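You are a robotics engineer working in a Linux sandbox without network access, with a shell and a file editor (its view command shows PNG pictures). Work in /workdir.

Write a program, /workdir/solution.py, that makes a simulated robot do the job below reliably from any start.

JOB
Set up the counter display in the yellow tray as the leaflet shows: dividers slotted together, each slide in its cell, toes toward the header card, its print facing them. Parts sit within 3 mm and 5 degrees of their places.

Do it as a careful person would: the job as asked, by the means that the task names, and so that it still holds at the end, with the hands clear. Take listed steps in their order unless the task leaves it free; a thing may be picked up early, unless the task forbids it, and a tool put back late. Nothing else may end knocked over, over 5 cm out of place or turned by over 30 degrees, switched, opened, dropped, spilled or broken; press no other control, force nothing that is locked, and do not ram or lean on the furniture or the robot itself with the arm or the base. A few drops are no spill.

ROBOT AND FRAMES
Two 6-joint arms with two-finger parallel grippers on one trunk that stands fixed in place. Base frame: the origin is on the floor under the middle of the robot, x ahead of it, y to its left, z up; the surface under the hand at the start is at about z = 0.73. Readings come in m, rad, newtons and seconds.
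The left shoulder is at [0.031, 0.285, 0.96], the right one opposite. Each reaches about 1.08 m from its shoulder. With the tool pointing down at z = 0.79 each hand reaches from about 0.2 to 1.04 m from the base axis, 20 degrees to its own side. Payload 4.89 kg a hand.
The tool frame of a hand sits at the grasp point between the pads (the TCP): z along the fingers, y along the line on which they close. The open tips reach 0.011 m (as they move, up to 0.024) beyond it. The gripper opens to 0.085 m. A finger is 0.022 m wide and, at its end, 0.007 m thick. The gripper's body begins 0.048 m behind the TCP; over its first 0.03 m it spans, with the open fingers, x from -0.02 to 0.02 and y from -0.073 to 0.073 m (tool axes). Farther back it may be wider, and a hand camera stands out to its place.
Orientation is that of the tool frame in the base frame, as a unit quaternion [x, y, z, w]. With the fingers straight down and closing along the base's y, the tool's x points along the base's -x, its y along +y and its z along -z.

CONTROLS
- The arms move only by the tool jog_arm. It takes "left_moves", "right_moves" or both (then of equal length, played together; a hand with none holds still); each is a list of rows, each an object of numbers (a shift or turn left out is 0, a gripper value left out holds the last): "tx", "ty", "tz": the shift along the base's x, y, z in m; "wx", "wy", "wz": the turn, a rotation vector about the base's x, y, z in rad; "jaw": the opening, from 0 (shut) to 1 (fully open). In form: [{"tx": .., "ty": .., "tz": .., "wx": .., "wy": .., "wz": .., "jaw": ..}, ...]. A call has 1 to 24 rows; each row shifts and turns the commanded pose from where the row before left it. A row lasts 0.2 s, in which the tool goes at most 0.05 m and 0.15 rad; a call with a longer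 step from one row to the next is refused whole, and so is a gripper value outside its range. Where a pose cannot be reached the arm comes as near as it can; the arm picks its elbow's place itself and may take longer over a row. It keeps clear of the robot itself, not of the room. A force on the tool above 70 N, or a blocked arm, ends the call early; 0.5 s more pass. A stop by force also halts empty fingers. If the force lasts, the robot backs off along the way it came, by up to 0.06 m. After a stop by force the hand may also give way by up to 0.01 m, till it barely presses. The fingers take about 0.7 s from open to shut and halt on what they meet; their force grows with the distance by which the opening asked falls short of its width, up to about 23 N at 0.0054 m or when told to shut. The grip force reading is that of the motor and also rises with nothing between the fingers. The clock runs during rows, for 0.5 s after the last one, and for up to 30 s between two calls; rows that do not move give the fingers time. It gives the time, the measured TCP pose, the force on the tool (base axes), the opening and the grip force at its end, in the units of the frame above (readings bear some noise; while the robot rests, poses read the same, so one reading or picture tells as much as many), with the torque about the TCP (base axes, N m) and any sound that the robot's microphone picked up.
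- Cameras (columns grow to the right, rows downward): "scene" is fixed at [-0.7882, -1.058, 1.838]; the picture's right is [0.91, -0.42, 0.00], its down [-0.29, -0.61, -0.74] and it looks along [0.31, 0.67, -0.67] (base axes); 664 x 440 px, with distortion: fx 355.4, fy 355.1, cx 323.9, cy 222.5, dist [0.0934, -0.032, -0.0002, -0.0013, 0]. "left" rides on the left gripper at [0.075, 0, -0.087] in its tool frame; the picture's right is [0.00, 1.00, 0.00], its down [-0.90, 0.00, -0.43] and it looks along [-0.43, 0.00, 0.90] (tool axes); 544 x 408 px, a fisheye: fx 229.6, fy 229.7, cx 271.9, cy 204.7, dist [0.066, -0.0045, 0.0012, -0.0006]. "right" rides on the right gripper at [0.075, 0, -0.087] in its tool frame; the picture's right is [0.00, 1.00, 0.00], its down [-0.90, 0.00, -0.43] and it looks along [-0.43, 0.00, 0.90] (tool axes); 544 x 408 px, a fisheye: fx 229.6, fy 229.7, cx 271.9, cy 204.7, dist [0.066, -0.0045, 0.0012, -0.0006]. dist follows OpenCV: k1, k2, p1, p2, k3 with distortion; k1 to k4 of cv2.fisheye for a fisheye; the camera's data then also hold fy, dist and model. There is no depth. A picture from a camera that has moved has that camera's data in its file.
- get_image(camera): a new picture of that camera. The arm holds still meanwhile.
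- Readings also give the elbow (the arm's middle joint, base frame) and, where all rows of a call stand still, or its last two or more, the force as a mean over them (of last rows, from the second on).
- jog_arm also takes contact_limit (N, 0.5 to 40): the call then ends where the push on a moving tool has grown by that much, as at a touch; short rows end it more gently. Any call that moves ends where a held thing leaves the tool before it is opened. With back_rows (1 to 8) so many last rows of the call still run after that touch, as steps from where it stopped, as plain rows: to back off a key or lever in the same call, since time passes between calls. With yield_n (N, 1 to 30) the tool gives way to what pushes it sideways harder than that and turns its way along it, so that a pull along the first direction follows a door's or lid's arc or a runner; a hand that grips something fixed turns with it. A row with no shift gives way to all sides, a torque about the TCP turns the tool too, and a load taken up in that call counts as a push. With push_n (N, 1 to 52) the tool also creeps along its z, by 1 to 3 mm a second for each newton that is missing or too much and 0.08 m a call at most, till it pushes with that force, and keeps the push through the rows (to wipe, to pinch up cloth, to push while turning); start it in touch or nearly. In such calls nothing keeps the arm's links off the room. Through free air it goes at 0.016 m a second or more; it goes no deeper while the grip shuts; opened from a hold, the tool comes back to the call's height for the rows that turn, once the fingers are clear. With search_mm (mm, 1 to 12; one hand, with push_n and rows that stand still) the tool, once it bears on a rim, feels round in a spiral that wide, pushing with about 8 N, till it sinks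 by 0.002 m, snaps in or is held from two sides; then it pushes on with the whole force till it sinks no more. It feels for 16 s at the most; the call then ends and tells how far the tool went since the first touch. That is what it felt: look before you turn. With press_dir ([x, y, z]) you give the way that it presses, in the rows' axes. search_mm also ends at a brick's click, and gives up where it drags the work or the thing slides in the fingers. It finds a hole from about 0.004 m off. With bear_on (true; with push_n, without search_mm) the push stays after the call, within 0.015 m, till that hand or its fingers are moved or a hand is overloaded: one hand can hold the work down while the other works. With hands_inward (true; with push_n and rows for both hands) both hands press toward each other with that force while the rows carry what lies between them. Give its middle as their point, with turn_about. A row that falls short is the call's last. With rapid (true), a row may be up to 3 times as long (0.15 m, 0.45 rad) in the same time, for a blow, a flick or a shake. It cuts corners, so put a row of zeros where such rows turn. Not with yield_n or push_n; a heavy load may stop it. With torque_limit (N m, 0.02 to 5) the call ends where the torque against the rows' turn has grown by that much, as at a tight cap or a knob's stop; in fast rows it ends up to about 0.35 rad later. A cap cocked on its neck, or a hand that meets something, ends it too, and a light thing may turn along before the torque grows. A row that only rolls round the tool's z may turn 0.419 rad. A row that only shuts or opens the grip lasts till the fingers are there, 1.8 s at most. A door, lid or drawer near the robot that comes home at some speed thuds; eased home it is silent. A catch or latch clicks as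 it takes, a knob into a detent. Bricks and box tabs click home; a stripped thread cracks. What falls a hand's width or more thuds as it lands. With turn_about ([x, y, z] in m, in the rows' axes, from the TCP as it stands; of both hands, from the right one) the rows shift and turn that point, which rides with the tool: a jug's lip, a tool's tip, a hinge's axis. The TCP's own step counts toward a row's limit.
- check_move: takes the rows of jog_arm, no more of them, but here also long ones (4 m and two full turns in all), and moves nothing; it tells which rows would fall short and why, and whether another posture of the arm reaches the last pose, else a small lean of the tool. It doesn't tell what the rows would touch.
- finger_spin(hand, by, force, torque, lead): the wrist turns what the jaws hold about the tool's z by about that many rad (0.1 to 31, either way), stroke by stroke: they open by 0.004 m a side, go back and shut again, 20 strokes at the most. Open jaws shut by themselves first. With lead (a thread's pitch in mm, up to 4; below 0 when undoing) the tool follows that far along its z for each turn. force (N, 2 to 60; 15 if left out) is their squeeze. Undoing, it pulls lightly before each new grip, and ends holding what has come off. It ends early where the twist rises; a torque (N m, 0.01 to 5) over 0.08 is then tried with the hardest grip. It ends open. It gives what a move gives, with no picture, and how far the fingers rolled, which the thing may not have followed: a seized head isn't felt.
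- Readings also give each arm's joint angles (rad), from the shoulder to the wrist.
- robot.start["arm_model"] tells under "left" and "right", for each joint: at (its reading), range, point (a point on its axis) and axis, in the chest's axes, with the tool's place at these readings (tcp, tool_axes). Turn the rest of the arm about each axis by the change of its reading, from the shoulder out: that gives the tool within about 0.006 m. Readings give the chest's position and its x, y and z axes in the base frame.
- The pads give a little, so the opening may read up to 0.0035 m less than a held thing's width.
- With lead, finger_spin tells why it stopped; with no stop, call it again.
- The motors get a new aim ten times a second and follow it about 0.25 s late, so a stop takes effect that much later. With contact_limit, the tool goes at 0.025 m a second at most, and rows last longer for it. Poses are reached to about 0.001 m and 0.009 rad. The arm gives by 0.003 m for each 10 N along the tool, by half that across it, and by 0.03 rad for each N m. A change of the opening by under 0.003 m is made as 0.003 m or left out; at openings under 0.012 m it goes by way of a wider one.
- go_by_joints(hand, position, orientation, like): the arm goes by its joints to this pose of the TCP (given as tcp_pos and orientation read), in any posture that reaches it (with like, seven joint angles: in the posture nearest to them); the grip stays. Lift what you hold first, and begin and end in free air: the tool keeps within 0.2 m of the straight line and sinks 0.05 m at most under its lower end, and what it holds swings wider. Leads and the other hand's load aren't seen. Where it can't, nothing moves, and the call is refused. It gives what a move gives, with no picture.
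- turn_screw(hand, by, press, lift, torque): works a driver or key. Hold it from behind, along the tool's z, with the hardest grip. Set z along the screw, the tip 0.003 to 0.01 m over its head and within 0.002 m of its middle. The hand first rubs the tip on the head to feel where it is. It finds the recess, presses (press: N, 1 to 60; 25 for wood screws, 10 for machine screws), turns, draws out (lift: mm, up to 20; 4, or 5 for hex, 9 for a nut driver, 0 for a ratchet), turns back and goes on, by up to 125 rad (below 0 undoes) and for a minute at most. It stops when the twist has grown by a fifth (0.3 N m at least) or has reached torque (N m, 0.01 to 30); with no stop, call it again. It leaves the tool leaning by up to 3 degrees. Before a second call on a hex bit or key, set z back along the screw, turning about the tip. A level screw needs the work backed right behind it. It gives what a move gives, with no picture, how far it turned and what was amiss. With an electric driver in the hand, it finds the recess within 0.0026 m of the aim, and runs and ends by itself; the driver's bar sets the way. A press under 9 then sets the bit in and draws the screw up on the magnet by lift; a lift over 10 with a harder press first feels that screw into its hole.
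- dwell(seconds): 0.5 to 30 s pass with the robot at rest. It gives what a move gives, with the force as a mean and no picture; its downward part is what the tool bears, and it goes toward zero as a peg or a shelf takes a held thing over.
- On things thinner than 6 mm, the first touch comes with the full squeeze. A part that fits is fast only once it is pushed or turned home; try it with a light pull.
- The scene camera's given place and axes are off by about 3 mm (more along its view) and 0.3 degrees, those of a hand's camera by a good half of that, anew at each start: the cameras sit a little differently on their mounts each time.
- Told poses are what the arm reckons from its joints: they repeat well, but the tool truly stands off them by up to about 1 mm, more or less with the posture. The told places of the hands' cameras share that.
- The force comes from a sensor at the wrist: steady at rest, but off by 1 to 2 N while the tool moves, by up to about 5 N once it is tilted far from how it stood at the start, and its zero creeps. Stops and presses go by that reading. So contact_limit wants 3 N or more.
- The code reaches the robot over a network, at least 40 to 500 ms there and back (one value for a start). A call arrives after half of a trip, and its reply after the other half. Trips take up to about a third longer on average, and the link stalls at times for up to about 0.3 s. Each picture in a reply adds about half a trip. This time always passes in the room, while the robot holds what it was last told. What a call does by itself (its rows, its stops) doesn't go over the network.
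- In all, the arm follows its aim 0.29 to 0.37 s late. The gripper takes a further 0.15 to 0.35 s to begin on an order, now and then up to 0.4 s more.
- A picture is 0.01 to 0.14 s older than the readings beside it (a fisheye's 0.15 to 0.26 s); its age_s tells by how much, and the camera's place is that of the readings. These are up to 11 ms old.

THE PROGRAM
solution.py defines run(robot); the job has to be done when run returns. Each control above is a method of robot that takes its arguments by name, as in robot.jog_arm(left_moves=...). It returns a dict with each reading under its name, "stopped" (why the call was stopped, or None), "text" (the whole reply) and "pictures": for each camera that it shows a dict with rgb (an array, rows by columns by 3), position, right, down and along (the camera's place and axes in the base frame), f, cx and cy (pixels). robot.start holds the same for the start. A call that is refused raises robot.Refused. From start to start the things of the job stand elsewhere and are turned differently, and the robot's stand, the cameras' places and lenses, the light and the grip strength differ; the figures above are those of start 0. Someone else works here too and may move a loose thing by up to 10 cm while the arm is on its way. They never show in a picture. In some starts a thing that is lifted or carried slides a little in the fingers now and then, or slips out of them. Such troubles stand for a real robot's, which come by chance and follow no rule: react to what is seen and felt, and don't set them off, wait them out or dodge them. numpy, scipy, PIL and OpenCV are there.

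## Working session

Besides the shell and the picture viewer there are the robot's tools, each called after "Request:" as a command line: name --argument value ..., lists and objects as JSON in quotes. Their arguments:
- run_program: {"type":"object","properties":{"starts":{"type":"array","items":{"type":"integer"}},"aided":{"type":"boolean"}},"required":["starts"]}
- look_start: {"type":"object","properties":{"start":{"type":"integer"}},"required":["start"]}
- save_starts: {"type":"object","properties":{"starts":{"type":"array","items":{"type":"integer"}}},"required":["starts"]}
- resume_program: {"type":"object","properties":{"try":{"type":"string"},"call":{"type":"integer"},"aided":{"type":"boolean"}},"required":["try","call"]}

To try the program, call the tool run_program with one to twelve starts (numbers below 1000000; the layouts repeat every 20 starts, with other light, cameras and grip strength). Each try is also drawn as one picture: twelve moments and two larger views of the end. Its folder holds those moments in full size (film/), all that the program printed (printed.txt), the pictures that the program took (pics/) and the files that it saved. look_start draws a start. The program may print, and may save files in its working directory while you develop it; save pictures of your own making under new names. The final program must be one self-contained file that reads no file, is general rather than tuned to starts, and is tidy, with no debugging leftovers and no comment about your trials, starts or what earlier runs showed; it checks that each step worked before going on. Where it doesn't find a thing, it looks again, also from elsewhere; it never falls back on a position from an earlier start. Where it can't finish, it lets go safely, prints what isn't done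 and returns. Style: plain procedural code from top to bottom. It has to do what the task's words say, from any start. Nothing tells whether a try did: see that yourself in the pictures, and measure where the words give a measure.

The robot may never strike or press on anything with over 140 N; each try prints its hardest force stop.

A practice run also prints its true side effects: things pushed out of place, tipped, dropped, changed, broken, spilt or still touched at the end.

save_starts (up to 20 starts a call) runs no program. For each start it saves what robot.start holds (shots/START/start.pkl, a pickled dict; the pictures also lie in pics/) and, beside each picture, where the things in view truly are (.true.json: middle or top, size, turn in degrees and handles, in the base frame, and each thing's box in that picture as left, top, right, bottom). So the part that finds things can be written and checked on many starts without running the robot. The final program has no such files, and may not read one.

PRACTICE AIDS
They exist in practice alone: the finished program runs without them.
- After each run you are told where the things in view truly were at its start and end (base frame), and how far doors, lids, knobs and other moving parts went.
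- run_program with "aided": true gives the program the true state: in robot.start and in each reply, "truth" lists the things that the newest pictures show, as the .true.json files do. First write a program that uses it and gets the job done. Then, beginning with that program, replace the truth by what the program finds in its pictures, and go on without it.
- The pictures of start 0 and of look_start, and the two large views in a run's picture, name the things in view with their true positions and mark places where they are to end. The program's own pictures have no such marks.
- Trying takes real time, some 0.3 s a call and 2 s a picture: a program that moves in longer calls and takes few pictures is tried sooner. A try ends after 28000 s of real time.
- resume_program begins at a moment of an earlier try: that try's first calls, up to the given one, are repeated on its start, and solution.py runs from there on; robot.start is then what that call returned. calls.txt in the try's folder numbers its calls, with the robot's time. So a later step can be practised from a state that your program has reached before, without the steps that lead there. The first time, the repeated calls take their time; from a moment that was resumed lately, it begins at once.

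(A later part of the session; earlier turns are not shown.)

```bash
cd /workdir && cat src/g_cards.py
```

```text
# ---------------------------------------------------------------- setting the cards

def find_stand(w):
    park(w, "right")
    for x, y, yaw in ((0.03, 0.2, 90), (-0.1, 0.3, 0), (0.1, 0.25, 90), (0.05, 0.35, 90), (-0.1, 0.42, 0)):
        view = look_from(w, "left", camera_over(w.tray, (x, y, 0.33), yaw, -5))
        stand = search_stand(view, w.slots)
        if stand is not None:
            w.stand = stand
            return view
    raise Trouble("the card stand was not found")


def see_stand(w, view):
    stand, share = fit_pose([view], w.stand, stand_model(w.slots), flat(0.004, 1.5))
    if share < 0.55:
        raise Trouble("the card stand is not where it was")
    w.stand = stand


def take_card(w, slot, grip):
    """Lifts a card out of the stand; the grip is the tool's pose in the card's frame."""
    def target(lift):
        return shifted(facing(w.stand @ in_stand(slot)) @ grip, lift * Z)

    opening = 0.035 if slot == HEADER_SLOT else 0.016
    travel(w, "left", within_reach("left", raised(target(0.05), TABLE + 0.19)), opening=opening)
    see_stand(w, look(w, "left"))
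    move(w, "left", target(0.04), pace=0.025)
    see_stand(w, look(w, "left"))
    move(w, "left", target(0.03), pace=0.01)
    if feel(w, "left", target(0)) > 0.004:
        raise Trouble("the fingers met something above the card")
    set_jaws(w, "left", 0)
    if not w.holds["left"] or w.width["left"] > 2 * CARD:
        set_jaws(w, "left", opening)
        raise Trouble("the card is not in the fingers")
    w.card = inverse(grip)
    w.slots = [other for other in w.slots if other != slot]
    past_header = slot != HEADER_SLOT and w.stand[0, 0] < 0
    move(w, "left", target(0.15 if past_header else 0.06), pace=0.012)


def holding(w, place):
    """The tool pose that brings the held card to this place in the tray's frame."""
    if not w.holds["left"]:
        raise Trouble("the card slipped out of the fingers")
    return w.tray @ place @ inverse(w.card)


def move_card(w, *places, **options):
    move(w, "left", *[holding(w, place) for place in places], **options)


def watch_from(w, kind, place):
    """Brings the right camera to where it sees the face of a card over this place."""
    x, y, _ = placed(inverse(facing(w.tray)) @ w.tray, place[:3, 3])
    yaw = np.degrees(np.arccos(min(1, (w.tray[0, 3] + x - 0.29) / 0.28)))
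    yaw = 100 if kind == "long" else 125 if x < -0.1 else yaw
    travel(w, "right", facing(w.tray) @ pose((x, y, 0), yaw) @ camera_at((-0.28, 0, 0.22), lean=38), opening=JAW_SPAN)


def see_card(w, kind):
    """Finds how the card lies in the fingers. Gives the tray's pose in the same picture."""
    view = look(w, "right")
    tray, share = fit_tray(view, w.tray)
    if share < 0.3:
        raise Trouble("the tray is not where it was")
    fingers = tray @ inverse(w.tray) @ w.at["left"]
    for shifts in ([(0, 0)], [(x, pitch) for x in (-0.012, 0, 0.012) for pitch in (-12, -6, 0, 6, 12)]):
        guesses = [fingers @ pose((x, 0, 0), pitch=pitch) @ w.card for x, pitch in shifts]
        fits = [fit_pose([view], guess, card_model(kind), [0.005, 0.0003, 0.005, 0, 4, 0], (8, 4, 2, 2))
                for guess in guesses]
        card, share = best_of(fits)
        if share > 0.75:
            break
    if share < 0.55:
        raise Trouble("the card was not seen in the fingers")
    w.card = inverse(fingers) @ card
    return tray


def lower_cross(w, place):
    """Enters the slot at the lower end of the tilted card, then swings the other end into its own."""
    def end_at(along, lift, pitch):
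        half = LENGTH["cross"] / 2
        return place @ pose((half + along, 0, lift), pitch=pitch) @ pose(-half * X)

    move_card(w, end_at(-0.0015, 0.044, 4), pace=0.005)
    move_card(w, end_at(-0.0015, 0.024, 4), pace=0.004, contact_limit=4)
    move_card(w, end_at(0.0005, 0.024, 4), end_at(0.0015, 0.024, 0), pace=0.002)
    return feel(w, "left", shifted(w.at["left"], -0.013 * Z), pace=0.002)


def lower_long(w, place):
    """Enters the slots at the back and in the cross divider, then slides to the front one."""
    move_card(w, shifted(place, (0.0015, 0, 0.044)), pace=0.005)
    move_card(w, shifted(place, (0.0015, 0, 0.021)), pace=0.004, contact_limit=4)
    move(w, "left", shifted(w.at["left"], -0.003 * w.tray[:3, 0]), pace=0.0005)
    return feel(w, "left", shifted(w.at["left"], -0.01 * Z), pace=0.002)


def lower_header(w, place):
    """Lays the card's foot against the high back wall, which guides it into the slot."""
    move_card(w, shifted(place, (-0.006, 0, 0.042)), pace=0.005, contact_limit=4)
    move_card(w, shifted(place, (0.0025, 0, 0.041)), pace=0.002)
    if feel(w, "left", shifted(w.at["left"], -0.015 * Z), 5, 0.002) > 0.004:
        raise Trouble("the header card did not enter its slot")
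    return feel(w, "left", holding(w, shifted(place, (0.0005, 0, 0.002))), 5)


def insert_card(w, kind, place):
    """Sets the held card into its place while the right camera watches, and checks that it is home."""
    if not w.holds["left"]:
        raise Trouble("the card is lost")
    above = shifted(place, (-0.007, 0, 0.058) if kind == "header" else (0, 0, 0.052))
    middle = pose((0, 0, FLOOR + 0.064), yaw_of(place))
    card = inverse(w.tray) @ w.at["left"] @ w.card
    move_card(w, pose((0, 0, card[2, 3]), yaw_of(card)), middle, shifted(above, 0.006 * Z), pace=0.03)
    see_tray(w, look(w, "left"))
    watch_from(w, kind, place)
    tray = see_card(w, kind)
    move_card(w, above, pace=0.01)
    if {"cross": lower_cross, "long": lower_long, "header": lower_header}[kind](w, place) > 0.004:
        raise Trouble("the card stuck on its way down")
    let_go(w, "left", 0.03 if kind == "header" else 0.014, 0.05)
    view = look(w, "right")
    if not seated(view, kind, (tray if kind == "header" else fit_tray(view, tray)[0]) @ place):
        raise Trouble("the card is not seated")
    w.card = None
    park(w, "right")


def set_divider(w, kind, y):
    if w.card is None:
        view = find_stand(w)
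        slot = w.slots[0]
        if kind == "cross":
            slot = max(w.slots, key=lambda slot: notch_depth(view, w.stand @ in_stand(slot)))
        if slot == STAND_SLOTS[-1]:
            grip = tool((0.008 - LENGTH[kind] / 2, 0, DIVIDER_HIGH + 0.008), lean=28)
        else:
            grip = tool((0 if kind == "cross" else -0.022, 0, DIVIDER_HIGH + 0.005))
        take_card(w, slot, grip)
    yaw = (-90 if kind == "cross" else 0) + (0 if w.tray[0, 0] > 0 else 180)
    insert_card(w, kind, pose((CROSS_X, y, FLOOR), yaw))


def header_grip(places):
    """The most upright grip on the header card with which the left arm reaches these places well, or None."""
    grips = [tool((-along, 0, HEADER_HIGH - 0.003), lean=lean) for along, lean in ((0, 0), (0, 15), (0, 30), (0.04, 30))]
    spare = [min(slack("left", shifted(place @ grip, 0.06 * Z)) for place in places) for grip in grips]
    return grips[np.argmax(np.minimum(spare, 2 * SPARE))] if max(spare) > SPARE else None


def set_header(w):
    if w.card is None:
        find_stand(w)
    place = HEADER_PLACE @ inverse(w.stand) @ facing(w.stand)
    if w.card is None:
        grip = header_grip([facing(w.stand @ in_stand(HEADER_SLOT)), w.tray @ place])
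        if grip is None:
            raise Trouble("the header card is out of reach")
        take_card(w, HEADER_SLOT, grip)
    insert_card(w, "header", place)
```

```bash
cd /workdir && cat src/h_slides.py src/i_run.py
```

```text
# ---------------------------------------------------------------- setting the slides

def cell_of(colour, foot):
    row, column = {"blue": (1, 1), "pink": (1, -1), "orange": (-1, 1), "green": (-1, -1)}[colour]
    return pose((CROSS_X + row * CELL_X / 2, (column + SIDE[foot] / 2) * CELL_Y, FLOOR))


def strap_grip(yaw, lean):
    """The tool's pose in a slide's frame for a grip on the strap, fore and aft, with the tips above the sole."""
    high = 0.019 + 0.011 * abs(np.sin(np.radians(lean))) + 0.014 * np.cos(np.radians(lean))
    return tool((STRAP, 0, high), yaw, lean) @ pose(-0.008 * Z)


def can_reach(hand, target):
    """Whether a hand can work at this pose and above it, with its body and its camera higher than the tray."""
    return (abs(heading(target)) < 135 and tilt_of(target) > 133 and placed(target, CAMERA)[2] > TABLE + 0.085
            and all(slack(hand, shifted(target, lift * Z)) > SPARE for lift in (0, CARRY)))


def slide_grip(places):
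    """A grip with which the right arm reaches a slide at all these places, or None."""
    side = -90 if places[-1][0, 0] > 0 else 90
    for yaw, lean in ((side, -25), (side, -12), (side, 0), (-side, 0), (-side, 15), (side, 15)):
        if all(can_reach("right", place @ strap_grip(yaw, lean)) for place in places):
            return strap_grip(yaw, lean)
    return None


def nearly_at(hand, place, grip):
    """The pose closest to its place, rolled if need be, to which a hand can bring a slide; or None."""
    for roll in sorted(range(-35, 36, 5), key=abs):
        slide = place @ pose((0, 0, 0.016 + 0.02 * abs(np.sin(np.radians(roll)))), roll=roll) @ pose(-0.016 * Z)
        if can_reach(hand, slide @ grip):
            return slide
    return None


def look_down_on(w, slide, grip):
    """A picture from straight above a slide, with the hand turned as for this grip."""
    return look_from(w, "right", camera_at(slide[:3, 3] + 0.19 * Z, heading(slide @ grip), -25), TABLE + 0.1)


def find_slide(w, colour):
    """A slide of this colour that has not been set yet."""
    done = [w.tray @ cell_of(*slide) for slide in w.done]
    for x, y, yaw in ((0.02, -0.54, -90), (0.05, -0.2, 90), (-0.05, -0.7, -90), (0.0, -0.3, -90), (0.0, 0.1, -90)):
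        view = look_from(w, "right", camera_over(w.tray, (x - w.shoved, y, 0.31), yaw, -15))
        for slide in search_slides(view, colour):
            if all(gap(slide, cell)[0] > 0.03 for cell in done):
                return slide
    raise Trouble(f"no {colour} slide was found")


def read_slide(w, colour, slide, grip):
    """The exact pose of a slide, and its foot."""
    view = look_down_on(w, slide, grip)
    slide, share = fit_slide(view, slide, colour)
    if share < 0.7:
        raise Trouble(f"the {colour} slide is not where it was")
    scores = word_scores(view, slide)
    foot = max(scores, key=scores.get)
    if scores[foot] < max(0.4, scores[OTHER[foot]] + 0.08):
        raise Trouble(f"the word on the {colour} slide could not be read")
    if (colour, foot) in w.done:
        raise Trouble(f"both {colour} slides read as {foot} ones")
    return slide, foot


def draw_slide_near(w, slide):
    """Takes a slide that is out of reach by the sides of its heel, and draws it toward the arm."""
    grip = tool((-0.04, 0, 0.01), 0 if slide[0, 0] > 0 else 180, 35) @ pose(-0.021 * Z)
    travel(w, "right", shifted(slide @ grip, 0.05 * Z), opening=0.054)
    if feel(w, "right", slide @ grip) > 0.005:
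        raise Trouble("the fingers met something beside the slide")
    set_jaws(w, "right", 0.033)
    feel(w, "right", shifted(w.at["right"], -0.045 * facing(slide)[:3, 0]), 10)
    let_go(w, "right", 0.054)


def take_slide(w, hand, slide, grip):
    w.hand, w.grip, w.spot = hand, grip, slide[:3, 3]
    move(w, hand, shifted(slide @ grip, 0.032 * Z), pace=0.02, opening=SLIDE_OPEN)
    if feel(w, hand, slide @ grip) > 0.009:
        raise Trouble("the fingers met something above the slide")
    set_jaws(w, hand, SLIDE_SHUT)
    if not w.holds[hand] or w.width[hand] > STRAP_LONG:
        set_jaws(w, hand, SLIDE_OPEN)
        raise Trouble("the slide is not in the fingers")


def take_from_table(w, colour):
    cells = [w.tray @ cell_of(colour, foot) for foot in SIDE]
    for _ in range(4):
        slide = find_slide(w, colour)
        grip = slide_grip([slide, *cells])
        if grip is not None:
            slide, foot = read_slide(w, colour, slide, grip)
            w.slide = colour, foot
            return take_slide(w, "right", slide, grip)
        draw_slide_near(w, slide)
    raise Trouble(f"the {colour} slide is out of reach")


def find_stray(w, colour):
    """The pose of a slide that has left the fingers, from pictures all round the place; or None."""
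    others = [w.tray @ cell_of(*slide) for slide in w.done if slide[0] == colour]
    for yaws, out in (((-100, 0, 100), 0.1), ((120, 40, -60), 0.13)):
        posts = [pose((*w.spot[:2], TABLE), yaw) @ camera_at((-out, 0, 0.25), lean=10) for yaw in yaws]
        slide = search_stray([look_from(w, "right", post) for post in posts], colour, w.spot, others)
        if slide is not None:
            return slide
    return None


def take_stray(w, slide):
    """Takes a slide, however it lies, with the hand and the grip that bring it best into its cell."""
    choices = []
    for hand, yaw, lean in product(SIDE, (-90, 90), range(-95, 96, 5)):
        grip = strap_grip(yaw, lean)
        laid = nearly_at(hand, w.tray @ cell_of(*w.slide), grip)
        if laid is not None and can_reach(hand, slide @ grip):
            cost = (180 - tilt_of(slide @ grip)) ** 2 + 0.5 * lean ** 2 + 3 * tilt_of(laid) ** 2
            choices.append((cost + 400 * (hand == "left"), hand, yaw, lean))
    if not choices:
        raise Trouble("the slide lies so that it cannot be taken")
    _, hand, yaw, lean = min(choices)
    park(w, OTHER[hand])
    travel(w, hand, shifted(slide @ strap_grip(yaw, lean), 0.04 * Z), opening=SLIDE_OPEN)
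    take_slide(w, hand, slide, strap_grip(yaw, lean))


def see_slide(w):
    """Finds how the slide lies in the fingers."""
    view = look(w, w.hand)
    see_tray(w, view)
    model = slide_model(w.slide[0], (w.width[w.hand] + 0.003) / STRAP_LONG)
    for spread in ([0.0001, 0.003, 0.0005, 1, 0.3, 0.5], [0.001, 0.008, 0.005, 12, 2, 4]):
        slide, share = fit_pose([view], w.at[w.hand] @ inverse(w.grip), model, spread, (8, 5, 3, 2))
        if share > 0.6:
            break
    if share > 0.45:
        w.grip = inverse(slide) @ w.at[w.hand]


def laying(w, lift):
    """The tool pose that holds the slide so high above its place."""
    if not w.holds[w.hand]:
        raise Trouble("the slide slipped out of the fingers")
    slide = nearly_at(w.hand, w.tray @ cell_of(*w.slide), w.grip)
    if slide is None:
        raise Trouble("the slide's cell is out of reach")
    return shifted(slide @ w.grip, lift * Z)


def carry_slide(w):
    above = laying(w, CARRY)
    travel(w, w.hand, above, max(above[2, 3], w.at[w.hand][2, 3] + 0.05), pace=0.03)
    see_slide(w)
    move(w, w.hand, laying(w, 0.042), pace=0.01)


def lay_slide(w):
    """Corrects the held slide just above its cell's floor, and lets go of it."""
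    def upright(at):
        slide = at @ inverse(w.grip)
        return pose(slide[:3, 3], yaw_of(slide))

    if feel(w, w.hand, laying(w, 0.003), 3) > 0.008:
        raise Trouble("the slide did not enter its cell")
    see_slide(w)
    for _ in range(3):
        target = upright(laying(w, 0.001)) @ inverse(upright(w.at[w.hand])) @ w.at[w.hand]
        feel(w, w.hand, target, 3, 0.002)
        if np.linalg.norm((target - w.at[w.hand])[:2, 3]) < 0.0007:
            break
    let_go(w, w.hand, SLIDE_OPEN - 0.004)


def settle_slide(w):
    """Measures the slide in its cell, and shifts it until it lies true."""
    park(w, "left")
    colour, cell = w.slide[0], cell_of(*w.slide)
    for tries_left in (2, 1, 0):
        grip = slide_grip([w.tray @ cell])
        if grip is None:
            raise Trouble("the tray is out of reach")
        view = look_down_on(w, w.tray @ cell, grip)
        see_tray(w, view)
        slide, share = fit_slide(view, w.tray @ cell, colour)
        distance, angle = gap(slide, w.tray @ cell)
        if share < 0.7 or distance > 0.012:
            raise Trouble(f"the {colour} slide is not lying in its cell")
        if distance < (0.0018 if tries_left else 0.0025) and angle < (3 if tries_left else 4):
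            w.done.append(w.slide)
            w.slide = None
            return
        if tries_left:
            take_slide(w, "right", slide, grip)
            lay_slide(w)
    raise Trouble(f"the {colour} slide does not stay in its place")


def set_slide(w, colour):
    park(w, "left")
    stray = find_stray(w, colour) if w.slide else None
    if stray is None or (tilt_of(stray) < 10 and stray[2, 3] < TABLE + 0.008 and gap(stray, w.tray)[0] > TRAY_X):
        take_from_table(w, colour)
    elif np.any(np.greater(gap(stray, w.tray @ cell_of(*w.slide)), (0.01, 10))):
        take_stray(w, stray)
    if w.holds[w.hand]:
        carry_slide(w)
        lay_slide(w)
    settle_slide(w)


def check_slides(w):
    """Looks at all slides together, and closely at any that seems to have been shifted."""
    if w.slide:
        set_slide(w, w.slide[0])
    view = look_from(w, "right", camera_over(w.tray, (0, -0.06, 0.27), -90, -25))
    see_tray(w, view)
    places = {slide: w.tray @ cell_of(*slide) for slide in w.done}
    for slide, place in places.items():
        seen, share = fit_slide(view, place, slide[0], (4, 2, 2))
        if share < 0.4 or np.any(np.greater(gap(seen, place), (0.002, 3))):
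            w.done.remove(slide)
            w.slide, w.spot = slide, place[:3, 3]
            settle_slide(w)


# ---------------------------------------------------------------- the job

def check_display(w):
    """Looks at the whole display once more."""
    park(w, "right")
    view = look_from(w, "left", camera_over(w.tray, (0, 0, 0.33), 0, -20))
    see_tray(w, view)
    for colour, foot in w.done:
        slide, share = fit_slide(view, w.tray @ cell_of(colour, foot), colour, (3, 2, 2))
        if share < 0.4 or gap(slide, w.tray @ cell_of(colour, foot))[0] > 0.004:
            raise Trouble(f"the {colour} {foot} slide is not seen in its place")


def set_down(w, hand):
    """Lowers what a hand holds until it rests on something, and lets go."""
    feel(w, hand, shifted(w.at[hand], (TABLE + 0.025 - w.at[hand][2, 3]) * Z), 3)
    let_go(w, hand, w.width[hand] + 0.026)


def start_afresh(w):
    """Draws both hands back and finds the tray again."""
    if w.slide and w.holds[w.hand]:
        set_down(w, w.hand)
    for hand in ("right", "left"):
        park(w, hand)
    hand = "right" if w.holds["left"] else "left"
    find_tray(w, hand)
    park(w, hand)


def persist(w, step, *arguments):
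    for tries_left in reversed(range(TRIES)):
        try:
            if tries_left < TRIES - 1:
                start_afresh(w)
            return step(w, *arguments)
        except (Trouble, w.robot.Refused) as trouble:
            if not tries_left:
                raise
            print(f"Trying again: {trouble}.")


def clear_hands(w):
    """Leaves anything that is still held on the tray, and draws the hands back."""
    for hand in sorted(("right", "left"), key=w.holds.get):
        try:
            if w.holds[hand]:
                travel(w, hand, shifted(w.at[hand], w.tray[:3, 3] + 0.22 * Z - w.at[hand][:3, 3]))
                set_down(w, hand)
            park(w, hand)
        except (Trouble, w.robot.Refused) as trouble:
            print(f"The {hand} hand is not clear: {trouble}.")


def run(robot):
    w = SimpleNamespace(
        robot=robot, at={}, width={}, holds=dict.fromkeys(SIDE, False),     # the newest readings
        mount={hand: np.zeros(6) for hand in SIDE},                         # errors of the cameras' mounts
        tray=None, shoved=0.0, stand=None, slots=list(STAND_SLOTS),         # slots that still hold a divider
        card=None,                                                          # the card in work, in the tool's frame
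        slide=None, hand="right", grip=None,                                # the slide in work, and how it is held
        spot=None, done=[])                                                 # where either was last; the slides set
    note(w, robot.start)
    steps = [(f"calibrating the {hand} camera", calibrate, hand) for hand in ("right", "left")]
    steps += [("bringing the tray within reach", draw_tray_near), ("the cross divider", set_divider, "cross", 0)]
    steps += [("a long divider", set_divider, "long", y) for y in (-CELL_Y, 0, CELL_Y)]
    steps += [("keeping the tray within reach", draw_tray_near)]
    steps += [(f"a slide ({colour})", set_slide, colour) for colour in HUES for _ in SIDE]
    steps += [("checking the slides", check_slides), ("the header card", set_header),
              ("putting the tray back", put_tray_back), ("the last check", check_display)]
    for number, (_, *step) in enumerate(steps):
        try:
            persist(w, *step)
        except (Trouble, robot.Refused) as trouble:
            print(f"Stopped: {trouble}. Not done: {', '.join(name for name, *_ in steps[number:])}.")
            break
    clear_hands(w)
```

```bash
cd /workdir && cat dev/hooks.py dev/off.py; ls runs
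```

```text
# ======== development hooks (never part of the final program)
import pickle as _pk, sys as _sys, time as _time
np.set_printoptions(precision=4, suppress=True, linewidth=200)
_S = {"n": 0, "t": 0, "truth": [], "calls": 0, "w": None, "log": None, "known": []}
def _log(text):
    _S["log"].write('%3d %4.0f %s\n' % (_S["calls"], _S["t"], text)); _S["log"].flush()
_print = print
def print(*a):
    _log('PRINT ' + ' '.join(map(str, a))); _print(_S["calls"], *a)
def _ps(f):
    e = Rotation.from_matrix(f[:3, :3]).as_euler('ZYX', degrees=True)
    return '[%.1f %.1f %.1f] y%.1f p%.1f r%.1f' % (*(f[:3, 3] * 1000), *e)
def _pt(f):
    return '[%.1f %.1f %.1f] h%.1f' % (*(f[:3, 3] * 1000), heading(f))
def _who(k=2):
    f = _sys._getframe(k); names = []
    while f is not None and f.f_code.co_name not in ('run', 'persist', 'work'):
        if not f.f_code.co_name.startswith(('_', '<')) and f.f_code.co_name not in ('move', 'move_card', 'look_from', 'fit_slide'): names.append(f.f_code.co_name)
        f = f.f_back
    return names
class _Robot:
    def __init__(s, r): s.r = r; s.start = r.start; s.Refused = r.Refused
    def __getattr__(s, name):
        def call(**kw):
            _S["calls"] += 1
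            out = getattr(s.r, name)(**kw)
            _S["t"] = out.get("time", _S["t"]); _S["truth"] = out.get("truth", _S["truth"])
            if name == 'jog_arm':
                _S["last"] = out
                for line in out["text"].split('\n'):
                    if any(k in line.lower() for k in ('sound', 'heard', 'thud', 'click')): _log('SOUND ' + line[:200])
            return out
        return call
def _wrap(name, show):
    inner = globals()[name]
    def _outer(*a, **k):
        out = inner(*a, **k); text = show(out, *a, **k)
        if text: _log('%s: %s' % ('<'.join(_who()[:2]), text))
        return out
    globals()[name] = _outer
def _jog(out, w, hand, steps, opening=None, **k):
    _S["w"] = w; L = _S["last"]
    return '%s %s F%s w%.1f g%.1f %s' % (hand[0], _pt(w.at[hand]), L[hand + '_contact_force'], w.width[hand] * 1000, L[hand + '_finger_force'], ('STOP ' + out[:110]) if out else '')
def _look(out, w, hand):
    _pk.dump({"mount": w.mount[hand], "tray": w.tray, "at": dict(w.at)}, open('v%03d.pkl' % _S["calls"], 'wb')); _S["n"] += 1
    new = [t for t in _S["truth"] if not any(t['name'] == k['name'] and np.linalg.norm(np.subtract(t['centre'], k['centre'])) < 0.0025 and abs(wrapped(t['yaw'] - k['yaw'])) < 2 for k in _S["known"])]
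    _S["known"] += new
    return 'LOOK %s ' % hand + ' '.join('%s%s y%g t%g' % (t['name'][:7], t['centre'], t['yaw'], t['tilt']) for t in new)
def _fit(out, views, frame, model, spread, reaches=None):
    who = _who(3)
    if any(n.startswith('search') or n == 'fit_tray' for n in who): return None
    return 'fit %s sh%.2f' % (_ps(out[0]), out[1]) + (' intray %s' % _ps(inverse(_S["tray"]) @ out[0]) if "tray" in _S and 'see_stand' not in who else '')
def _tray(out, *a, **k):
    if any(n.startswith('search') for n in _who(3)): return None
    _S["tray"] = out[0]
    return 'tray %s sh%.2f' % (_ps(out[0]), out[1])
_wrap('jog', _jog); _wrap('look', _look); _wrap('fit_pose', _fit); _wrap('fit_tray', _tray)
_wrap('fit_mount', lambda out, *a: 'mount %s tray %s sh%.2f' % (out[0] * 1000, _ps(out[1]), out[2]))
for _n in ('search_tray', 'search_stand'): _wrap(_n, lambda out, *a: 'found ' + (_ps(out) if out is not None else 'None'))
_wrap('search_slides', lambda out, v, c: c + ' ' + ' | '.join(map(_ps, out)))
_wrap('word_scores', lambda out, *a: 'WORD L%.2f R%.2f' % (out['left'], out['right']))
_wrap('seated', lambda out, *a: 'SEATED %s' % out)
_move = move
def move(w, hand, *t, **k):
    try: return _move(w, hand, *t, **k)
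    except Trouble:
        _log('MOVE FAILED %s %s wanted %s slack %.3f %s' % (hand, _pt(w.at[hand]), _pt(t[-1]), slack(hand, t[-1]), _S["last"]["text"][:260].replace('\n', ' '))); raise
_persist = persist
_S["step"] = -1
def persist(w, step, *a):
    _S["step"] += 1
    if "_RESUME" in globals():
        n, f = _RESUME
        if _S["step"] < n: return
        if _S["step"] == n:
            vars(w).update(_pk.load(open(f, 'rb'))); note(w, w.robot.start)
            if "_patch" in globals(): _patch(w)
    _pk.dump({k: v for k, v in vars(w).items() if k != 'robot'}, open('w%03d.pkl' % _S["calls"], 'wb'))
    _log('=== %d %s %s' % (_S["step"], step.__name__, a))
    return _persist(w, step, *a)
_run = run
def run(robot):
    t = _time.time(); _S["log"] = open('log.txt', 'w')
    try: (globals().get('_resume') or _run)(_Robot(robot))
    finally: print('END real %.0f s, sim %.0f s, calls %d, looks %d' % (_time.time() - t, _S["t"], _S["calls"], _S["n"]))
_wrap('search_stray', lambda out, *a: 'STRAY ' + (_ps(out) if out is not None else 'None'))
import sys,glob,json,pickle,os,numpy as np,cv2
exec(''.join(open(f).read() for f in sorted(glob.glob('/workdir/src/*.py'))))
def lp(f):
    if f.endswith('.pkl'): return list(pickle.load(open(f,'rb'))['pictures'].values())[0]
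    d=json.load(open(f[:-4]+'.json')); d['rgb']=cv2.imread(f)[:,:,::-1].copy(); return d
def V(f,m=np.zeros(6)): return make_view(lp(f),np.array(m))
def shot(s,h): return make_view(pickle.load(open(f'/workdir/shots/{s}/start.pkl','rb'))['pictures'][h],np.zeros(6))
def truth(s):
    T={}
    for c in ('scene','left','right'):
        for t in json.load(open(f'/workdir/shots/{s%20}/pics/000_{c}.true.json'))['things']:
            T[(t['name'],tuple(t['centre']))]=t
    return list(T.values())
def u8(rgb): return np.ascontiguousarray(np.clip(rgb*225,0,255).astype(np.uint8))
def save(f,im): cv2.imwrite(f,np.ascontiguousarray((im if im.dtype==np.uint8 else u8(im))[:,:,::-1]))
def ps(f): 
    e=Rotation.from_matrix(f[:3,:3]).as_euler('ZYX',degrees=True)
    return '[%.1f %.1f %.1f] y%.2f p%.2f r%.2f'%(*(f[:3,3]*1000),*e)
def overlay(view,items,sc=3,reach=2):
    im=cv2.resize(u8(view['rgb']),None,fx=sc,fy=sc,interpolation=cv2.INTER_CUBIC)
    for frame,model in items:
        if callable(model): model=model(view,frame)
        q,n,c,s=find_edges(view,frame,model,reach); p=project(view,placed(frame,model[:,0]))
        ok=(np.abs(np.sum((p-q)*n,1))<1)&(c>0.025)
        for a,o,ss in zip(p,ok,s):
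            if np.abs(a).max()<2000: cv2.circle(im,tuple(int(round(((x+0.5)*sc-0.5)*16)) for x in a),18,(0,160,0) if o else (255,0,0) if ss else (0,0,255),-1,cv2.LINE_AA,4)
    return im
def tile(ims,cols):
    H=max(i.shape[0] for i in ims); W=max(i.shape[1] for i in ims)
    ims=[np.pad(i if i.dtype==np.uint8 else u8(i),((0,H-i.shape[0]),(0,W-i.shape[1]),(0,0))) for i in ims]
    while len(ims)%cols: ims.append(np.zeros_like(ims[0]))
    return np.vstack([np.hstack(ims[i:i+cols]) for i in range(0,len(ims),cols)])
np.set_printoptions(precision=4,suppress=True,linewidth=170)
def RV(run,call,first=0):
    """view of a run by the hooks' call number; first = calls replayed before a resume"""
    d=glob.glob('/workdir/runs/%03d_*'%run if isinstance(run,int) else '/workdir/runs/%03d_start%d'%run)[0]; m=pickle.load(open(d+'/v%03d.pkl'%call,'rb'))
    fs=sorted(f for f in glob.glob(d+'/pics/*.png') if not f.split('/')[-1].startswith('000')); vs=sorted(glob.glob(d+'/v*.pkl'))
    fs=fs[len(fs)-len(vs):]
    v=V(fs[vs.index(d+'/v%03d.pkl'%call)],m['mount']); v['tray']=m['tray']; v['at']=m.get('at'); return v
def zoom(v,P,half=(90,60),sc=4):
    q=project(v,P).astype(int); im=np.pad(u8(v['rgb']),((200,200),(200,200),(0,0)))
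    return cv2.resize(im[q[1]+200-half[1]:q[1]+200+half[1],q[0]+200-half[0]:q[0]+200+half[0]],None,fx=sc,fy=sc,interpolation=cv2.INTER_CUBIC)
002_start1
003_start0
004_start0
005_start0
006_start0
007_start0
008_start0
009_start0
010_start0
011_start13
011_start17
011_start9
012_start13
012_start17
012_start2
012_start9
013_start101
013_start103
013_start104
013_start105
013_start106
013_start107
014_start104
```

```bash
cd /workdir && mkdir -p bak && cp -r src bak/src_c5 && ls runs/013_start105 runs/013_start105/film | head -60 && grep -n "=== 6" -A60 runs/013_start105/log.txt | cut -c1-260 | head -90; nproc
```

```text
runs/013_start105:
calls.txt
film
film.png
log.txt
pics
printed.txt
solution.py
v003.pkl
v005.pkl
v007.pkl
v009.pkl
v011.pkl
v014.pkl
v016.pkl
v018.pkl
v020.pkl
v022.pkl
v028.pkl
v030.pkl
v032.pkl
v034.pkl
v041.pkl
v043.pkl
v051.pkl
v055.pkl
v057.pkl
v059.pkl
v065.pkl
v067.pkl
v075.pkl
v078.pkl
v080.pkl
v082.pkl
v088.pkl
v090.pkl
v098.pkl
v101.pkl
v103.pkl
v105.pkl
v112.pkl
v115.pkl
v118.pkl
v121.pkl
v124.pkl
v127.pkl
v130.pkl
w000.pkl
w011.pkl
w020.pkl
w028.pkl
w052.pkl
w076.pkl
w099.pkl

runs/013_start105/film:
00_0s.png
01_20s.png
02_40s.png
03_61s.png
133: 99  234 === 6 set_divider ('long', 0.067)
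134-100  239 travel<find_stand: l [714.5 419.3 966.5] h92.4 F[-0.1, 0.6, -0.2] w85.1 g0.1 
135-101  239 find_stand<set_divider: LOOK left 
136-101  239 find_stand<set_divider: found [853.9 428.0 730.0] y1.1 p0.0 r0.0
137-102  245 travel<take_card: l [713.5 463.7 920.4] h1.1 F[0.4, -0.3, 0.7] w15.6 g0.0 
138-103  245 take_card<set_divider: LOOK left 
139-103  245 see_stand<take_card: fit [854.0 428.9 730.0] y1.1 p0.0 r0.0 sh0.98
140-104  248 take_card<set_divider: l [713.1 464.2 819.6] h1.0 F[-0.6, -0.4, -0.1] w15.6 g0.1 
141-105  248 take_card<set_divider: LOOK left 
142-105  248 see_stand<take_card: fit [854.6 428.9 730.0] y1.0 p0.0 r0.0 sh0.98
143-106  250 take_card<set_divider: l [713.8 464.7 810.2] h1.0 F[-0.3, -0.3, 0.5] w15.6 g0.1 
144-107  252 feel<take_card: l [714.0 464.6 779.4] h1.1 F[-0.3, 0.3, 0.3] w15.6 g0.1 
145-108  254 set_jaws<take_card: l [714.0 464.6 779.4] h1.1 F[-0.5, 0.3, 0.3] w2.8 g36.5 
146-109  256 take_card<set_divider: l [713.6 464.4 839.4] h1.1 F[0.0, 0.2, 0.4] w0.0 g33.6 STOP stopped in row 7 (left hand): the held thing left the tool; the commanded pose is now the measured one
147-109  256 MOVE FAILED left [713.6 464.4 839.4] h1.1 wanted [714.0 464.5 840.0] h1.0 slack 0.377 time: 256.2 left_tcp_pos: [0.7136, 0.4644, 0.8394] left_orientation: [-0.01, 0.97, 0.0, 0.245] left_contact_force: [0.0, 0.2, 0.4] left_torque: [-0.03, 0.05, -0.
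148-109  256 PRINT Trying again: the left hand did not get to its place (stopped in row 7 (left hand): the held thing left the tool; the commanded pose is now the measured one).
149-110  260 travel<park: l [450.0 449.9 999.9] h0.2 F[0.1, 0.6, 0.4] w0.0 g33.3 
150-111  265 travel<find_tray: l [674.9 49.9 1042.9] h-0.3 F[-0.5, 1.1, 0.0] w85.1 g0.2 
151-112  265 find_tray<start_afresh: LOOK left 
152-112  265 find_tray<start_afresh: found [696.5 150.6 730.0] y-178.1 p0.0 r0.0
153-113  270 travel<park: l [450.9 449.5 999.4] h0.2 F[-0.3, 0.6, 0.3] w85.1 g0.1 
154-113  270 PRINT Trying again: the card is lost.
155-114  274 travel<find_tray: l [674.7 50.1 1042.9] h-0.2 F[-0.7, 0.6, -0.4] w85.1 g0.0 
156-115  274 find_tray<start_afresh: LOOK left 
157-115  274 find_tray<start_afresh: found [696.4 150.3 730.0] y-178.1 p0.0 r0.0
158-116  278 travel<park: l [450.1 449.6 999.7] h0.2 F[0.5, 0.0, 0.1] w85.1 g0.0 
159-116  278 PRINT Trying again: the card is lost.
160-117  282 travel<find_tray: l [674.5 49.9 1042.8] h-0.1 F[-0.5, 1.1, -1.0] w85.1 g0.1 
161-118  282 find_tray<start_afresh: LOOK left 
162-118  282 find_tray<start_afresh: found [696.6 151.0 730.0] y-178.1 p0.0 r0.0
163-119  287 travel<park: l [450.6 449.6 1000.0] h-0.2 F[0.1, 0.8, -0.9] w85.1 g0.0 
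164-119  287 PRINT Trying again: the card is lost.
165-120  291 travel<find_tray: l [674.8 50.2 1043.1] h0.5 F[0.3, 1.0, -0.9] w85.1 g0.1 
166-121  291 find_tray<start_afresh: LOOK left 
167-121  291 find_tray<start_afresh: found [696.5 150.6 730.0] y-178.1 p0.0 r0.0
168-122  296 travel<park: l [450.7 449.6 999.9] h-0.2 F[0.1, 0.5, -0.4] w85.1 g0.1 
169-122  296 PRINT Trying again: the card is lost.
170-123  300 travel<find_tray: l [674.8 50.3 1042.9] h-0.2 F[-0.4, 0.6, -0.2] w85.1 g0.1 
171-124  300 find_tray<start_afresh: LOOK left 
172-124  300 find_tray<start_afresh: found [696.4 150.6 730.0] y-178.1 p0.0 r0.0
173-125  305 travel<park: l [450.3 449.5 1000.0] h0.3 F[0.1, 0.3, -0.8] w85.1 g0.1 
174-125  305 PRINT Trying again: the card is lost.
175-126  309 travel<find_tray: l [675.1 49.9 1043.2] h-0.1 F[-0.3, 0.5, -0.5] w85.1 g0.0 
176-127  309 find_tray<start_afresh: LOOK left 
177-127  309 find_tray<start_afresh: found [696.6 150.4 730.0] y-178.1 p0.0 r0.0
178-128  314 travel<park: l [449.3 449.9 1000.0] h-0.1 F[-0.4, -0.1, -0.3] w85.1 g0.1 
179-128  314 PRINT Trying again: the card is lost.
180-129  318 travel<find_tray: l [674.9 50.0 1042.9] h-0.1 F[-0.2, 1.5, 0.0] w85.1 g0.1 
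181-130  318 find_tray<start_afresh: LOOK left 
182-130  318 find_tray<start_afresh: found [696.7 150.4 730.0] y-178.1 p0.0 r0.0
183-131  322 travel<park: l [450.4 449.7 1000.2] h0.3 F[-0.2, 0.3, 0.0] w85.1 g0.0 
184-131  322 PRINT Stopped: the card is lost. Not done: a long divider, keeping the tray within reach, a slide (blue), a slide (blue), a slide (pink), a slide (pink), a slide (orange), a slide (orange), a slide (green), a slide (green), checking the slides, th
185-131  322 PRINT END real 388 s, sim 322 s, calls 131, looks 39
2
```

View /workdir/start0/pics/000_scene.png

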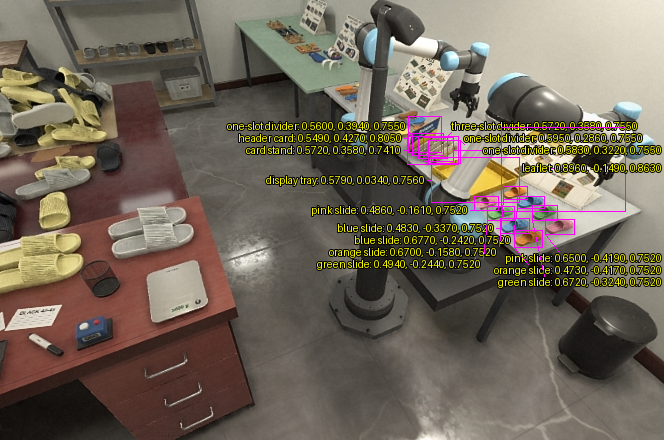

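```bash
cd /workdir && for f in runs/01[1-3]*/log.txt; do echo "## $f"; grep -n "held thing left" -B1 $f | grep -v "MOVE FAILED\|PRINT" | cut -c1-170; done 2>/dev/null | head -120
```

```text
## runs/011_start13/log.txt
249-184  389 set_jaws<take_slide: r [702.7 -97.9 774.6] h96.2 F[0.6, -0.9, 2.0] w36.7 g6.4 
250:185  394 travel<set_slide: r [680.9 69.9 838.7] h-12.5 F[0.0, -0.1, -0.7] w33.1 g0.1 STOP stopped in row 21 (right hand): the held thing left the tool; the commanded 
## runs/011_start17/log.txt
## runs/011_start9/log.txt
## runs/012_start13/log.txt
291-202  426 set_jaws<take_slide: r [701.5 -98.1 774.2] h95.9 F[0.1, -0.9, 3.7] w36.7 g6.3 
292:203  431 travel<set_slide: r [676.9 105.4 839.2] h-37.0 F[0.5, -0.2, -0.2] w33.5 g0.2 STOP stopped in row 24 (right hand): the held thing left the tool; the commanded
--
578-437 1025 set_jaws<take_slide: r [851.3 -270.6 774.5] h85.8 F[0.5, 0.6, 4.0] w36.7 g5.4 
579:438 1030 travel<set_slide: r [806.2 101.3 838.5] h-60.7 F[0.6, 0.4, 0.4] w33.8 g0.1 STOP stopped in row 24 (right hand): the held thing left the tool; the commanded p
## runs/012_start17/log.txt
## runs/012_start2/log.txt
307-217  500 set_slide: r [696.2 81.6 816.7] h-90.7 F[0.1, -3.1, -0.9] w35.5 g5.7 
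308:218  501 feel<lay_slide: r [696.4 81.4 804.1] h-90.7 F[0.5, -1.8, -0.3] w33.5 g0.4 STOP stopped in row 4 (right hand): the held thing left the tool; the commanded pos
--
325-233  554 set_jaws<take_slide: r [697.7 92.1 776.0] h-87.9 F[-1.0, -0.4, 2.8] w36.3 g7.5 
326:234  557 travel<put_slide_down: r [694.2 -138.0 858.1] h-21.1 F[0.7, 0.1, -0.9] w33.9 g0.1 STOP stopped in row 14 (right hand): the held thing left the tool; the comm
--
365-269  662 set_jaws<take_slide: r [691.6 -468.9 774.2] h75.9 F[0.8, 2.4, 1.5] w36.3 g6.8 
366:270  667 travel<set_slide: r [694.2 -156.8 839.2] h-18.3 F[1.5, -1.2, -0.9] w33.9 g0.1 STOP stopped in row 18 (right hand): the held thing left the tool; the commande
## runs/012_start9/log.txt
## runs/013_start101/log.txt
305-216  508 set_jaws<take_slide: r [667.3 -396.6 774.6] h-92.7 F[-0.3, 0.2, 3.2] w36.4 g7.3 
306:217  510 travel<carry_slide: r [656.0 -288.0 838.6] h-92.2 F[-0.1, -0.1, 0.3] w32.8 g0.0 STOP stopped in row 8 (right hand): the held thing left the tool; the command
## runs/013_start103/log.txt
## runs/013_start104/log.txt
357-262  615 set_jaws<take_slide: r [492.2 -48.1 775.2] h-75.8 F[-0.6, 0.2, 3.5] w31.4 g26.0 
358:263  616 travel<carry_slide: r [491.6 -48.2 804.2] h-75.8 F[-0.4, 0.0, -2.1] w34.0 g0.0 STOP stopped in row 2 (right hand): the held thing left the tool; the commande
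--
515-370  847 feel<take_slide: r [517.0 130.4 777.3] h-95.5 F[-0.8, -0.2, -0.1] w66.2 g0.1 
516:371  850 set_jaws<take_slide: r [517.2 130.1 776.9] h-95.1 F[-0.5, -0.4, -0.8] w43.7 g0.7 STOP stopped in row 3 (right hand): the held thing left the tool; the comman
## runs/013_start105/log.txt
145-108  254 set_jaws<take_card: l [714.0 464.6 779.4] h1.1 F[-0.5, 0.3, 0.3] w2.8 g36.5 
146:109  256 take_card<set_divider: l [713.6 464.4 839.4] h1.1 F[0.0, 0.2, 0.4] w0.0 g33.6 STOP stopped in row 7 (left hand): the held thing left the tool; the commanded 
## runs/013_start106/log.txt
## runs/013_start107/log.txt
```

```bash
cd /workdir && cat runs/013_start105/printed.txt | tail -30 | cut -c1-250; ls runs/013_start105/pics | tail -5; cat shots/5/pics/000_left.true.json | head -60
```

```text
109 Trying again: the left hand did not get to its place (stopped in row 7 (left hand): the held thing left the tool; the commanded pose is now the measured one).
113 Trying again: the card is lost.
116 Trying again: the card is lost.
119 Trying again: the card is lost.
122 Trying again: the card is lost.
125 Trying again: the card is lost.
128 Trying again: the card is lost.
131 Stopped: the card is lost. Not done: a long divider, keeping the tray within reach, a slide (blue), a slide (blue), a slide (pink), a slide (pink), a slide (orange), a slide (orange), a slide (green), a slide (green), checking the slides, the hea
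131 END real 388 s, sim 322 s, calls 131, looks 39
156_left.png
160_left.json
160_left.png
163_left.json
163_left.png
{"time_s": 0.0, "things": [{"name": "display tray", "centre": [0.72, 0.154, 0.756], "size": [0.279, 0.307, 0.052], "yaw": 93.0, "tilt": 0, "foot_top_z": [0.73, 0.782], "box": [101, 130, 296, 307]}, {"name": "three-slot divider", "centre": [0.853, 0.429, 0.755], "size": [0.272, 0.003, 0.034], "yaw": 1.0, "tilt": 0, "foot_top_z": [0.738, 0.772], "box": [344, 229, 378, 337]}, {"name": "one-slot divider", "centre": [0.852, 0.467, 0.755], "size": [0.296, 0.003, 0.034], "yaw": 1.0, "tilt": 0, "foot_top_z": [0.738, 0.772], "box": [358, 221, 401, 337]}, {"name": "one-slot divider", "centre": [0.854, 0.391, 0.755], "size": [0.296, 0.003, 0.034], "yaw": 1.0, "tilt": 0, "foot_top_z": [0.738, 0.772], "box": [328, 223, 358, 341]}, {"name": "one-slot divider", "centre": [0.855, 0.353, 0.755], "size": [0.296, 0.003, 0.034], "yaw": 1.0, "tilt": 0, "foot_top_z": [0.738, 0.772], "box": [313, 224, 334, 342]}, {"name": "header card", "centre": [0.851, 0.502, 0.805], "size": [0.27, 0.003, 0.135], "yaw": 1.0, "tilt": 3, "foot_top_z": [0.738, 0.873], "box": [374, 226, 450, 334]}, {"name": "blue slide", "centre": [0.81, -0.138, 0.752], "size": [0.053, 0.134, 0.044], "yaw": -97.0, "tilt": 0, "foot_top_z": [0.73, 0.774], "box": [78, 234, 111, 286]}, {"name": "blue slide", "centre": [0.627, -0.223, 0.752], "size": [0.053, 0.134, 0.044], "yaw": -95.0, "tilt": 0, "foot_top_z": [0.73, 0.774], "box": [25, 148, 59, 215]}, {"name": "pink slide", "centre": [0.836, -0.308, 0.752], "size": [0.053, 0.134, 0.044], "yaw": -89.0, "tilt": 0, "foot_top_z": [0.73, 0.774], "box": [37, 238, 68, 285]}, {"name": "pink slide", "centre": [0.634, -0.044, 0.752], "size": [0.053, 0.134, 0.044], "yaw": -95.0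, "tilt": 0, "foot_top_z": [0.73, 0.774], "box": [84, 143, 122, 221]}, {"name": "orange slide", "centre": [0.651, -0.326, 0.752], "size": [0.053, 0.134, 0.044], "yaw": -77.0, "tilt": 0, "foot_top_z": [0.73, 0.774], "box": [3, 164, 37, 222]}, {"name": "orange slide", "centre": [0.818, -0.046, 0.752], "size": [0.053, 0.134, 0.044], "yaw": -96.0, "tilt": 0, "foot_top_z": [0.73, 0.774], "box": [112, 239, 145, 293]}, {"name": "green slide", "centre": [0.656, -0.124, 0.752], "size": [0.053, 0.134, 0.044], "yaw": -91.0, "tilt": 0, "foot_top_z": [0.73, 0.774], "box": [57, 159, 93, 229]}, {"name": "green slide", "centre": [0.851, -0.225, 0.752], "size": [0.053, 0.134, 0.044], "yaw": -83.0, "tilt": 0, "foot_top_z": [0.73, 0.774], "box": [57, 245, 94, 294]}, {"name": "card stand", "centre": [0.853, 0.429, 0.741], "size": [0.192, 0.22, 0.022], "yaw": -89.0, "tilt": 0, "foot_top_z": [0.73, 0.752], "box": [306, 236, 406, 325]}]}
```

```bash
cd /workdir && cat /tmp/x1.py; cut -c1-200 runs/014_start104/log.txt | head -70; cat runs/014_start104/printed.txt | cut -c1-200 | head -50
```

```text
def _resume(robot):
    w = SimpleNamespace(robot=robot, **_pk.load(open('/workdir/runs/013_start104/w000.pkl', 'rb'))); note(w, robot.start)
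    def st(tag, r): _print(tag, '%.1f' % r['time'], 'w%.1f g%.1f' % (r['right_grip_width'] * 1000, r['right_finger_force']), r['right_contact_force'], r['stopped'])
    z = {"tz": 0.0}
    for k in range(6):
        shut = (0.034, 0.034, 0.034, 0.028, 0.028, 0.028)[k]
        st('shut %.3f' % shut, robot.jog_arm(right_moves=[dict(z, jaw=shut / 0.085), z, z]))
        if k in (0, 3): look(w, "right")
        for _ in range(3): st('  wait', robot.jog_arm(right_moves=[z]))
        if k == 0: look(w, "right")
        st('open', robot.jog_arm(right_moves=[dict(z, jaw=0.066 / 0.085), z, z]))
    note(w, robot.jog_arm(right_moves=[{"tz": 0.04}, z, z]))
    for k in range(24):
        r = robot.jog_arm(right_moves=[{"tz": 0.004 * (1 if k % 4 < 2 else -1)}] * 2 + [z, z]); note(w, r)
        _print(_pt(w.at['right']), 'tilt %.2f' % tilt_of(w.at['right']))
    for k in range(6):
        r = robot.jog_arm(right_moves=[z, z]); note(w, r)
        _print('still', _pt(w.at['right']), 'tilt %.2f' % tilt_of(w.at['right']))
  2  393 : LOOK right display[0.579, 0.165, 0.756] y-93 t0 three-s[0.578, 0.165, 0.751] y-93 t0 one-slo[0.581, 0.232, 0.751] y-4 t0 one-slo[0.577, 0.165, 0.751] y-3 t0 one-slo[0.573, 0.098, 0.751] y-4
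  6  397 : LOOK right 
 19  420 : LOOK right blue sl[0.675, -0.123, 0.753] y-84 t1
 64  486 PRINT END real 127 s, sim 486 s, calls 64, looks 3
shut 0.034 393.0 w36.6 g1.8 [-1.1, 0.3, -1.5] None
  wait 395.2 w32.6 g32.1 [-0.2, -0.4, 3.3] None
  wait 395.8 w35.5 g5.8 [-1.2, -0.2, -0.3] stopped in row 1 (right hand): the held thing left the tool; the commanded pose is now the measured one
  wait 396.8 w35.5 g5.9 [-0.6, 0.3, -0.7] None
open 398.8 w66.2 g0.1 [-0.8, -0.1, -0.8] None
shut 0.034 401.7 w42.2 g6.3 [-0.6, -0.6, 0.0] stopped in row 3 (right hand): the held thing left the tool; the commanded pose is now the measured one
  wait 403.2 w34.8 g6.6 [-0.5, -0.1, 1.3] None
  wait 404.2 w34.8 g7.2 [-0.3, -0.2, 1.5] None
  wait 405.2 w34.8 g7.3 [-0.3, 0.2, 1.4] None
open 407.1 w66.2 g0.2 [-0.5, -0.1, -0.9] None
shut 0.034 409.9 w30.3 g22.1 [-0.1, -0.4, 2.1] None
  wait 411.7 w34.8 g1.2 [-0.3, 0.1, -1.1] None
  wait 413.6 w35.2 g2.9 [-0.7, -0.1, -0.9] None
  wait 415.1 w34.4 g8.3 [-0.3, -0.5, -0.6] None
open 417.1 w67.0 g0.1 [-0.2, -0.1, -1.5] None
shut 0.028 420.1 w31.1 g11.9 [-0.8, -0.3, 1.3] None
  wait 421.3 w31.4 g15.1 [-0.2, 0.3, 1.2] None
  wait 422.2 w31.4 g14.8 [-0.3, 0.2, 1.3] None
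  wait 423.2 w31.4 g15.3 [-0.4, 0.0, 1.0] None
open 425.2 w66.2 g0.0 [-0.9, 0.1, -1.3] None
shut 0.028 427.8 w31.1 g17.4 [-1.2, -0.1, 2.1] None
  wait 428.8 w31.1 g16.9 [-1.0, 0.0, 1.8] None
  wait 429.8 w31.1 g16.8 [-1.1, -0.1, 1.8] None
  wait 430.7 w31.1 g16.3 [-1.0, -0.2, 1.8] None
open 432.7 w65.9 g0.2 [-0.7, -0.1, -0.6] None
shut 0.028 435.3 w31.1 g15.6 [-0.7, 0.0, 2.1] None
  wait 436.2 w31.1 g16.5 [-0.5, 0.2, 2.0] None
  wait 437.2 w31.1 g16.9 [-0.5, 0.0, 1.8] None
  wait 438.1 w31.1 g17.1 [-0.3, -0.2, 2.0] None
open 439.9 w65.9 g0.1 [-0.2, 0.0, -1.1] None
[687.7 -129.5 820.7] h-86.2 tilt 155.18
[687.7 -129.4 828.7] h-86.2 tilt 155.18
[687.7 -129.3 820.6] h-86.2 tilt 155.18
[687.8 -129.3 812.2] h-86.2 tilt 155.18
[687.7 -129.5 820.5] h-86.2 tilt 155.18
[687.7 -129.4 828.5] h-86.2 tilt 155.18
[687.7 -129.2 820.4] h-86.2 tilt 155.18
[687.7 -129.7 812.7] h-86.2 tilt 155.18
[687.8 -129.5 820.1] h-86.2 tilt 155.18
[687.8 -129.7 828.3] h-86.2 tilt 155.18
[687.9 -129.6 820.4] h-86.2 tilt 155.18
[687.7 -129.7 813.0] h-86.2 tilt 155.18
[687.8 -129.5 820.3] h-86.2 tilt 155.18
[687.9 -129.4 828.3] h-86.2 tilt 155.18
[687.9 -129.6 820.5] h-86.2 tilt 155.18
[688.1 -129.4 812.7] h-86.2 tilt 155.18
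[687.8 -129.4 820.0] h-86.2 tilt 155.18
[688.0 -129.5 828.3] h-86.2 tilt 155.18
[688.1 -129.4 820.9] h-86.2 tilt 155.18
[688.0 -129.4 812.8] h-86.2 tilt 155.18
```

```bash
cd /workdir && for f in runs/013*/log.txt; do echo "## $f"; grep -n "PRINT Trying" $f | cut -c1-150 | head -8; done; grep -n "stuck" -B12 runs/013_start10[1346]/log.txt runs/013_start107/log.txt | cut -c1-230 | sed 's/runs.013_start//' | head -90
```

```text
## runs/013_start101/log.txt
191:138  324 PRINT Trying again: the blue slide is not where it was.
290:205  478 PRINT Trying again: the orange slide is not where it was.
308:217  510 PRINT Trying again: the right hand did not get to its place (stopped in row 8 (right hand): the held thing left the tool; the commanded p
456:312  725 PRINT Trying again: the card stand is not where it was.
## runs/013_start103/log.txt
## runs/013_start104/log.txt
148:109  248 PRINT Trying again: the left hand did not get to its place (stopped in row 5 (left hand): the force on the tool changed by as much as was
166:121  280 PRINT Trying again: the left hand did not get to its place (stopped in row 5 (left hand): the force on the tool changed by as much as was
235:169  395 PRINT Trying again: the slide is not in the fingers.
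284:207  488 PRINT Trying again: the slide is not in the fingers.
360:263  616 PRINT Trying again: the right hand did not get to its place (stopped in row 2 (right hand): the held thing left the tool; the commanded p
518:372  852 PRINT Trying again: the slide is not in the fingers.
539:389  902 PRINT Trying again: the slide is not in the fingers.
598:427  996 PRINT Trying again: the header card did not enter its slot.
## runs/013_start105/log.txt
148:109  256 PRINT Trying again: the left hand did not get to its place (stopped in row 7 (left hand): the held thing left the tool; the commanded pos
154:113  270 PRINT Trying again: the card is lost.
159:116  278 PRINT Trying again: the card is lost.
164:119  287 PRINT Trying again: the card is lost.
169:122  296 PRINT Trying again: the card is lost.
174:125  305 PRINT Trying again: the card is lost.
179:128  314 PRINT Trying again: the card is lost.
## runs/013_start106/log.txt
126: 93  234 PRINT Trying again: the left hand did not get to its place (stopped in row 5 (left hand): the force on the tool changed by as much as was
377:267  651 PRINT Trying again: the slide is not in the fingers.
## runs/013_start107/log.txt
```

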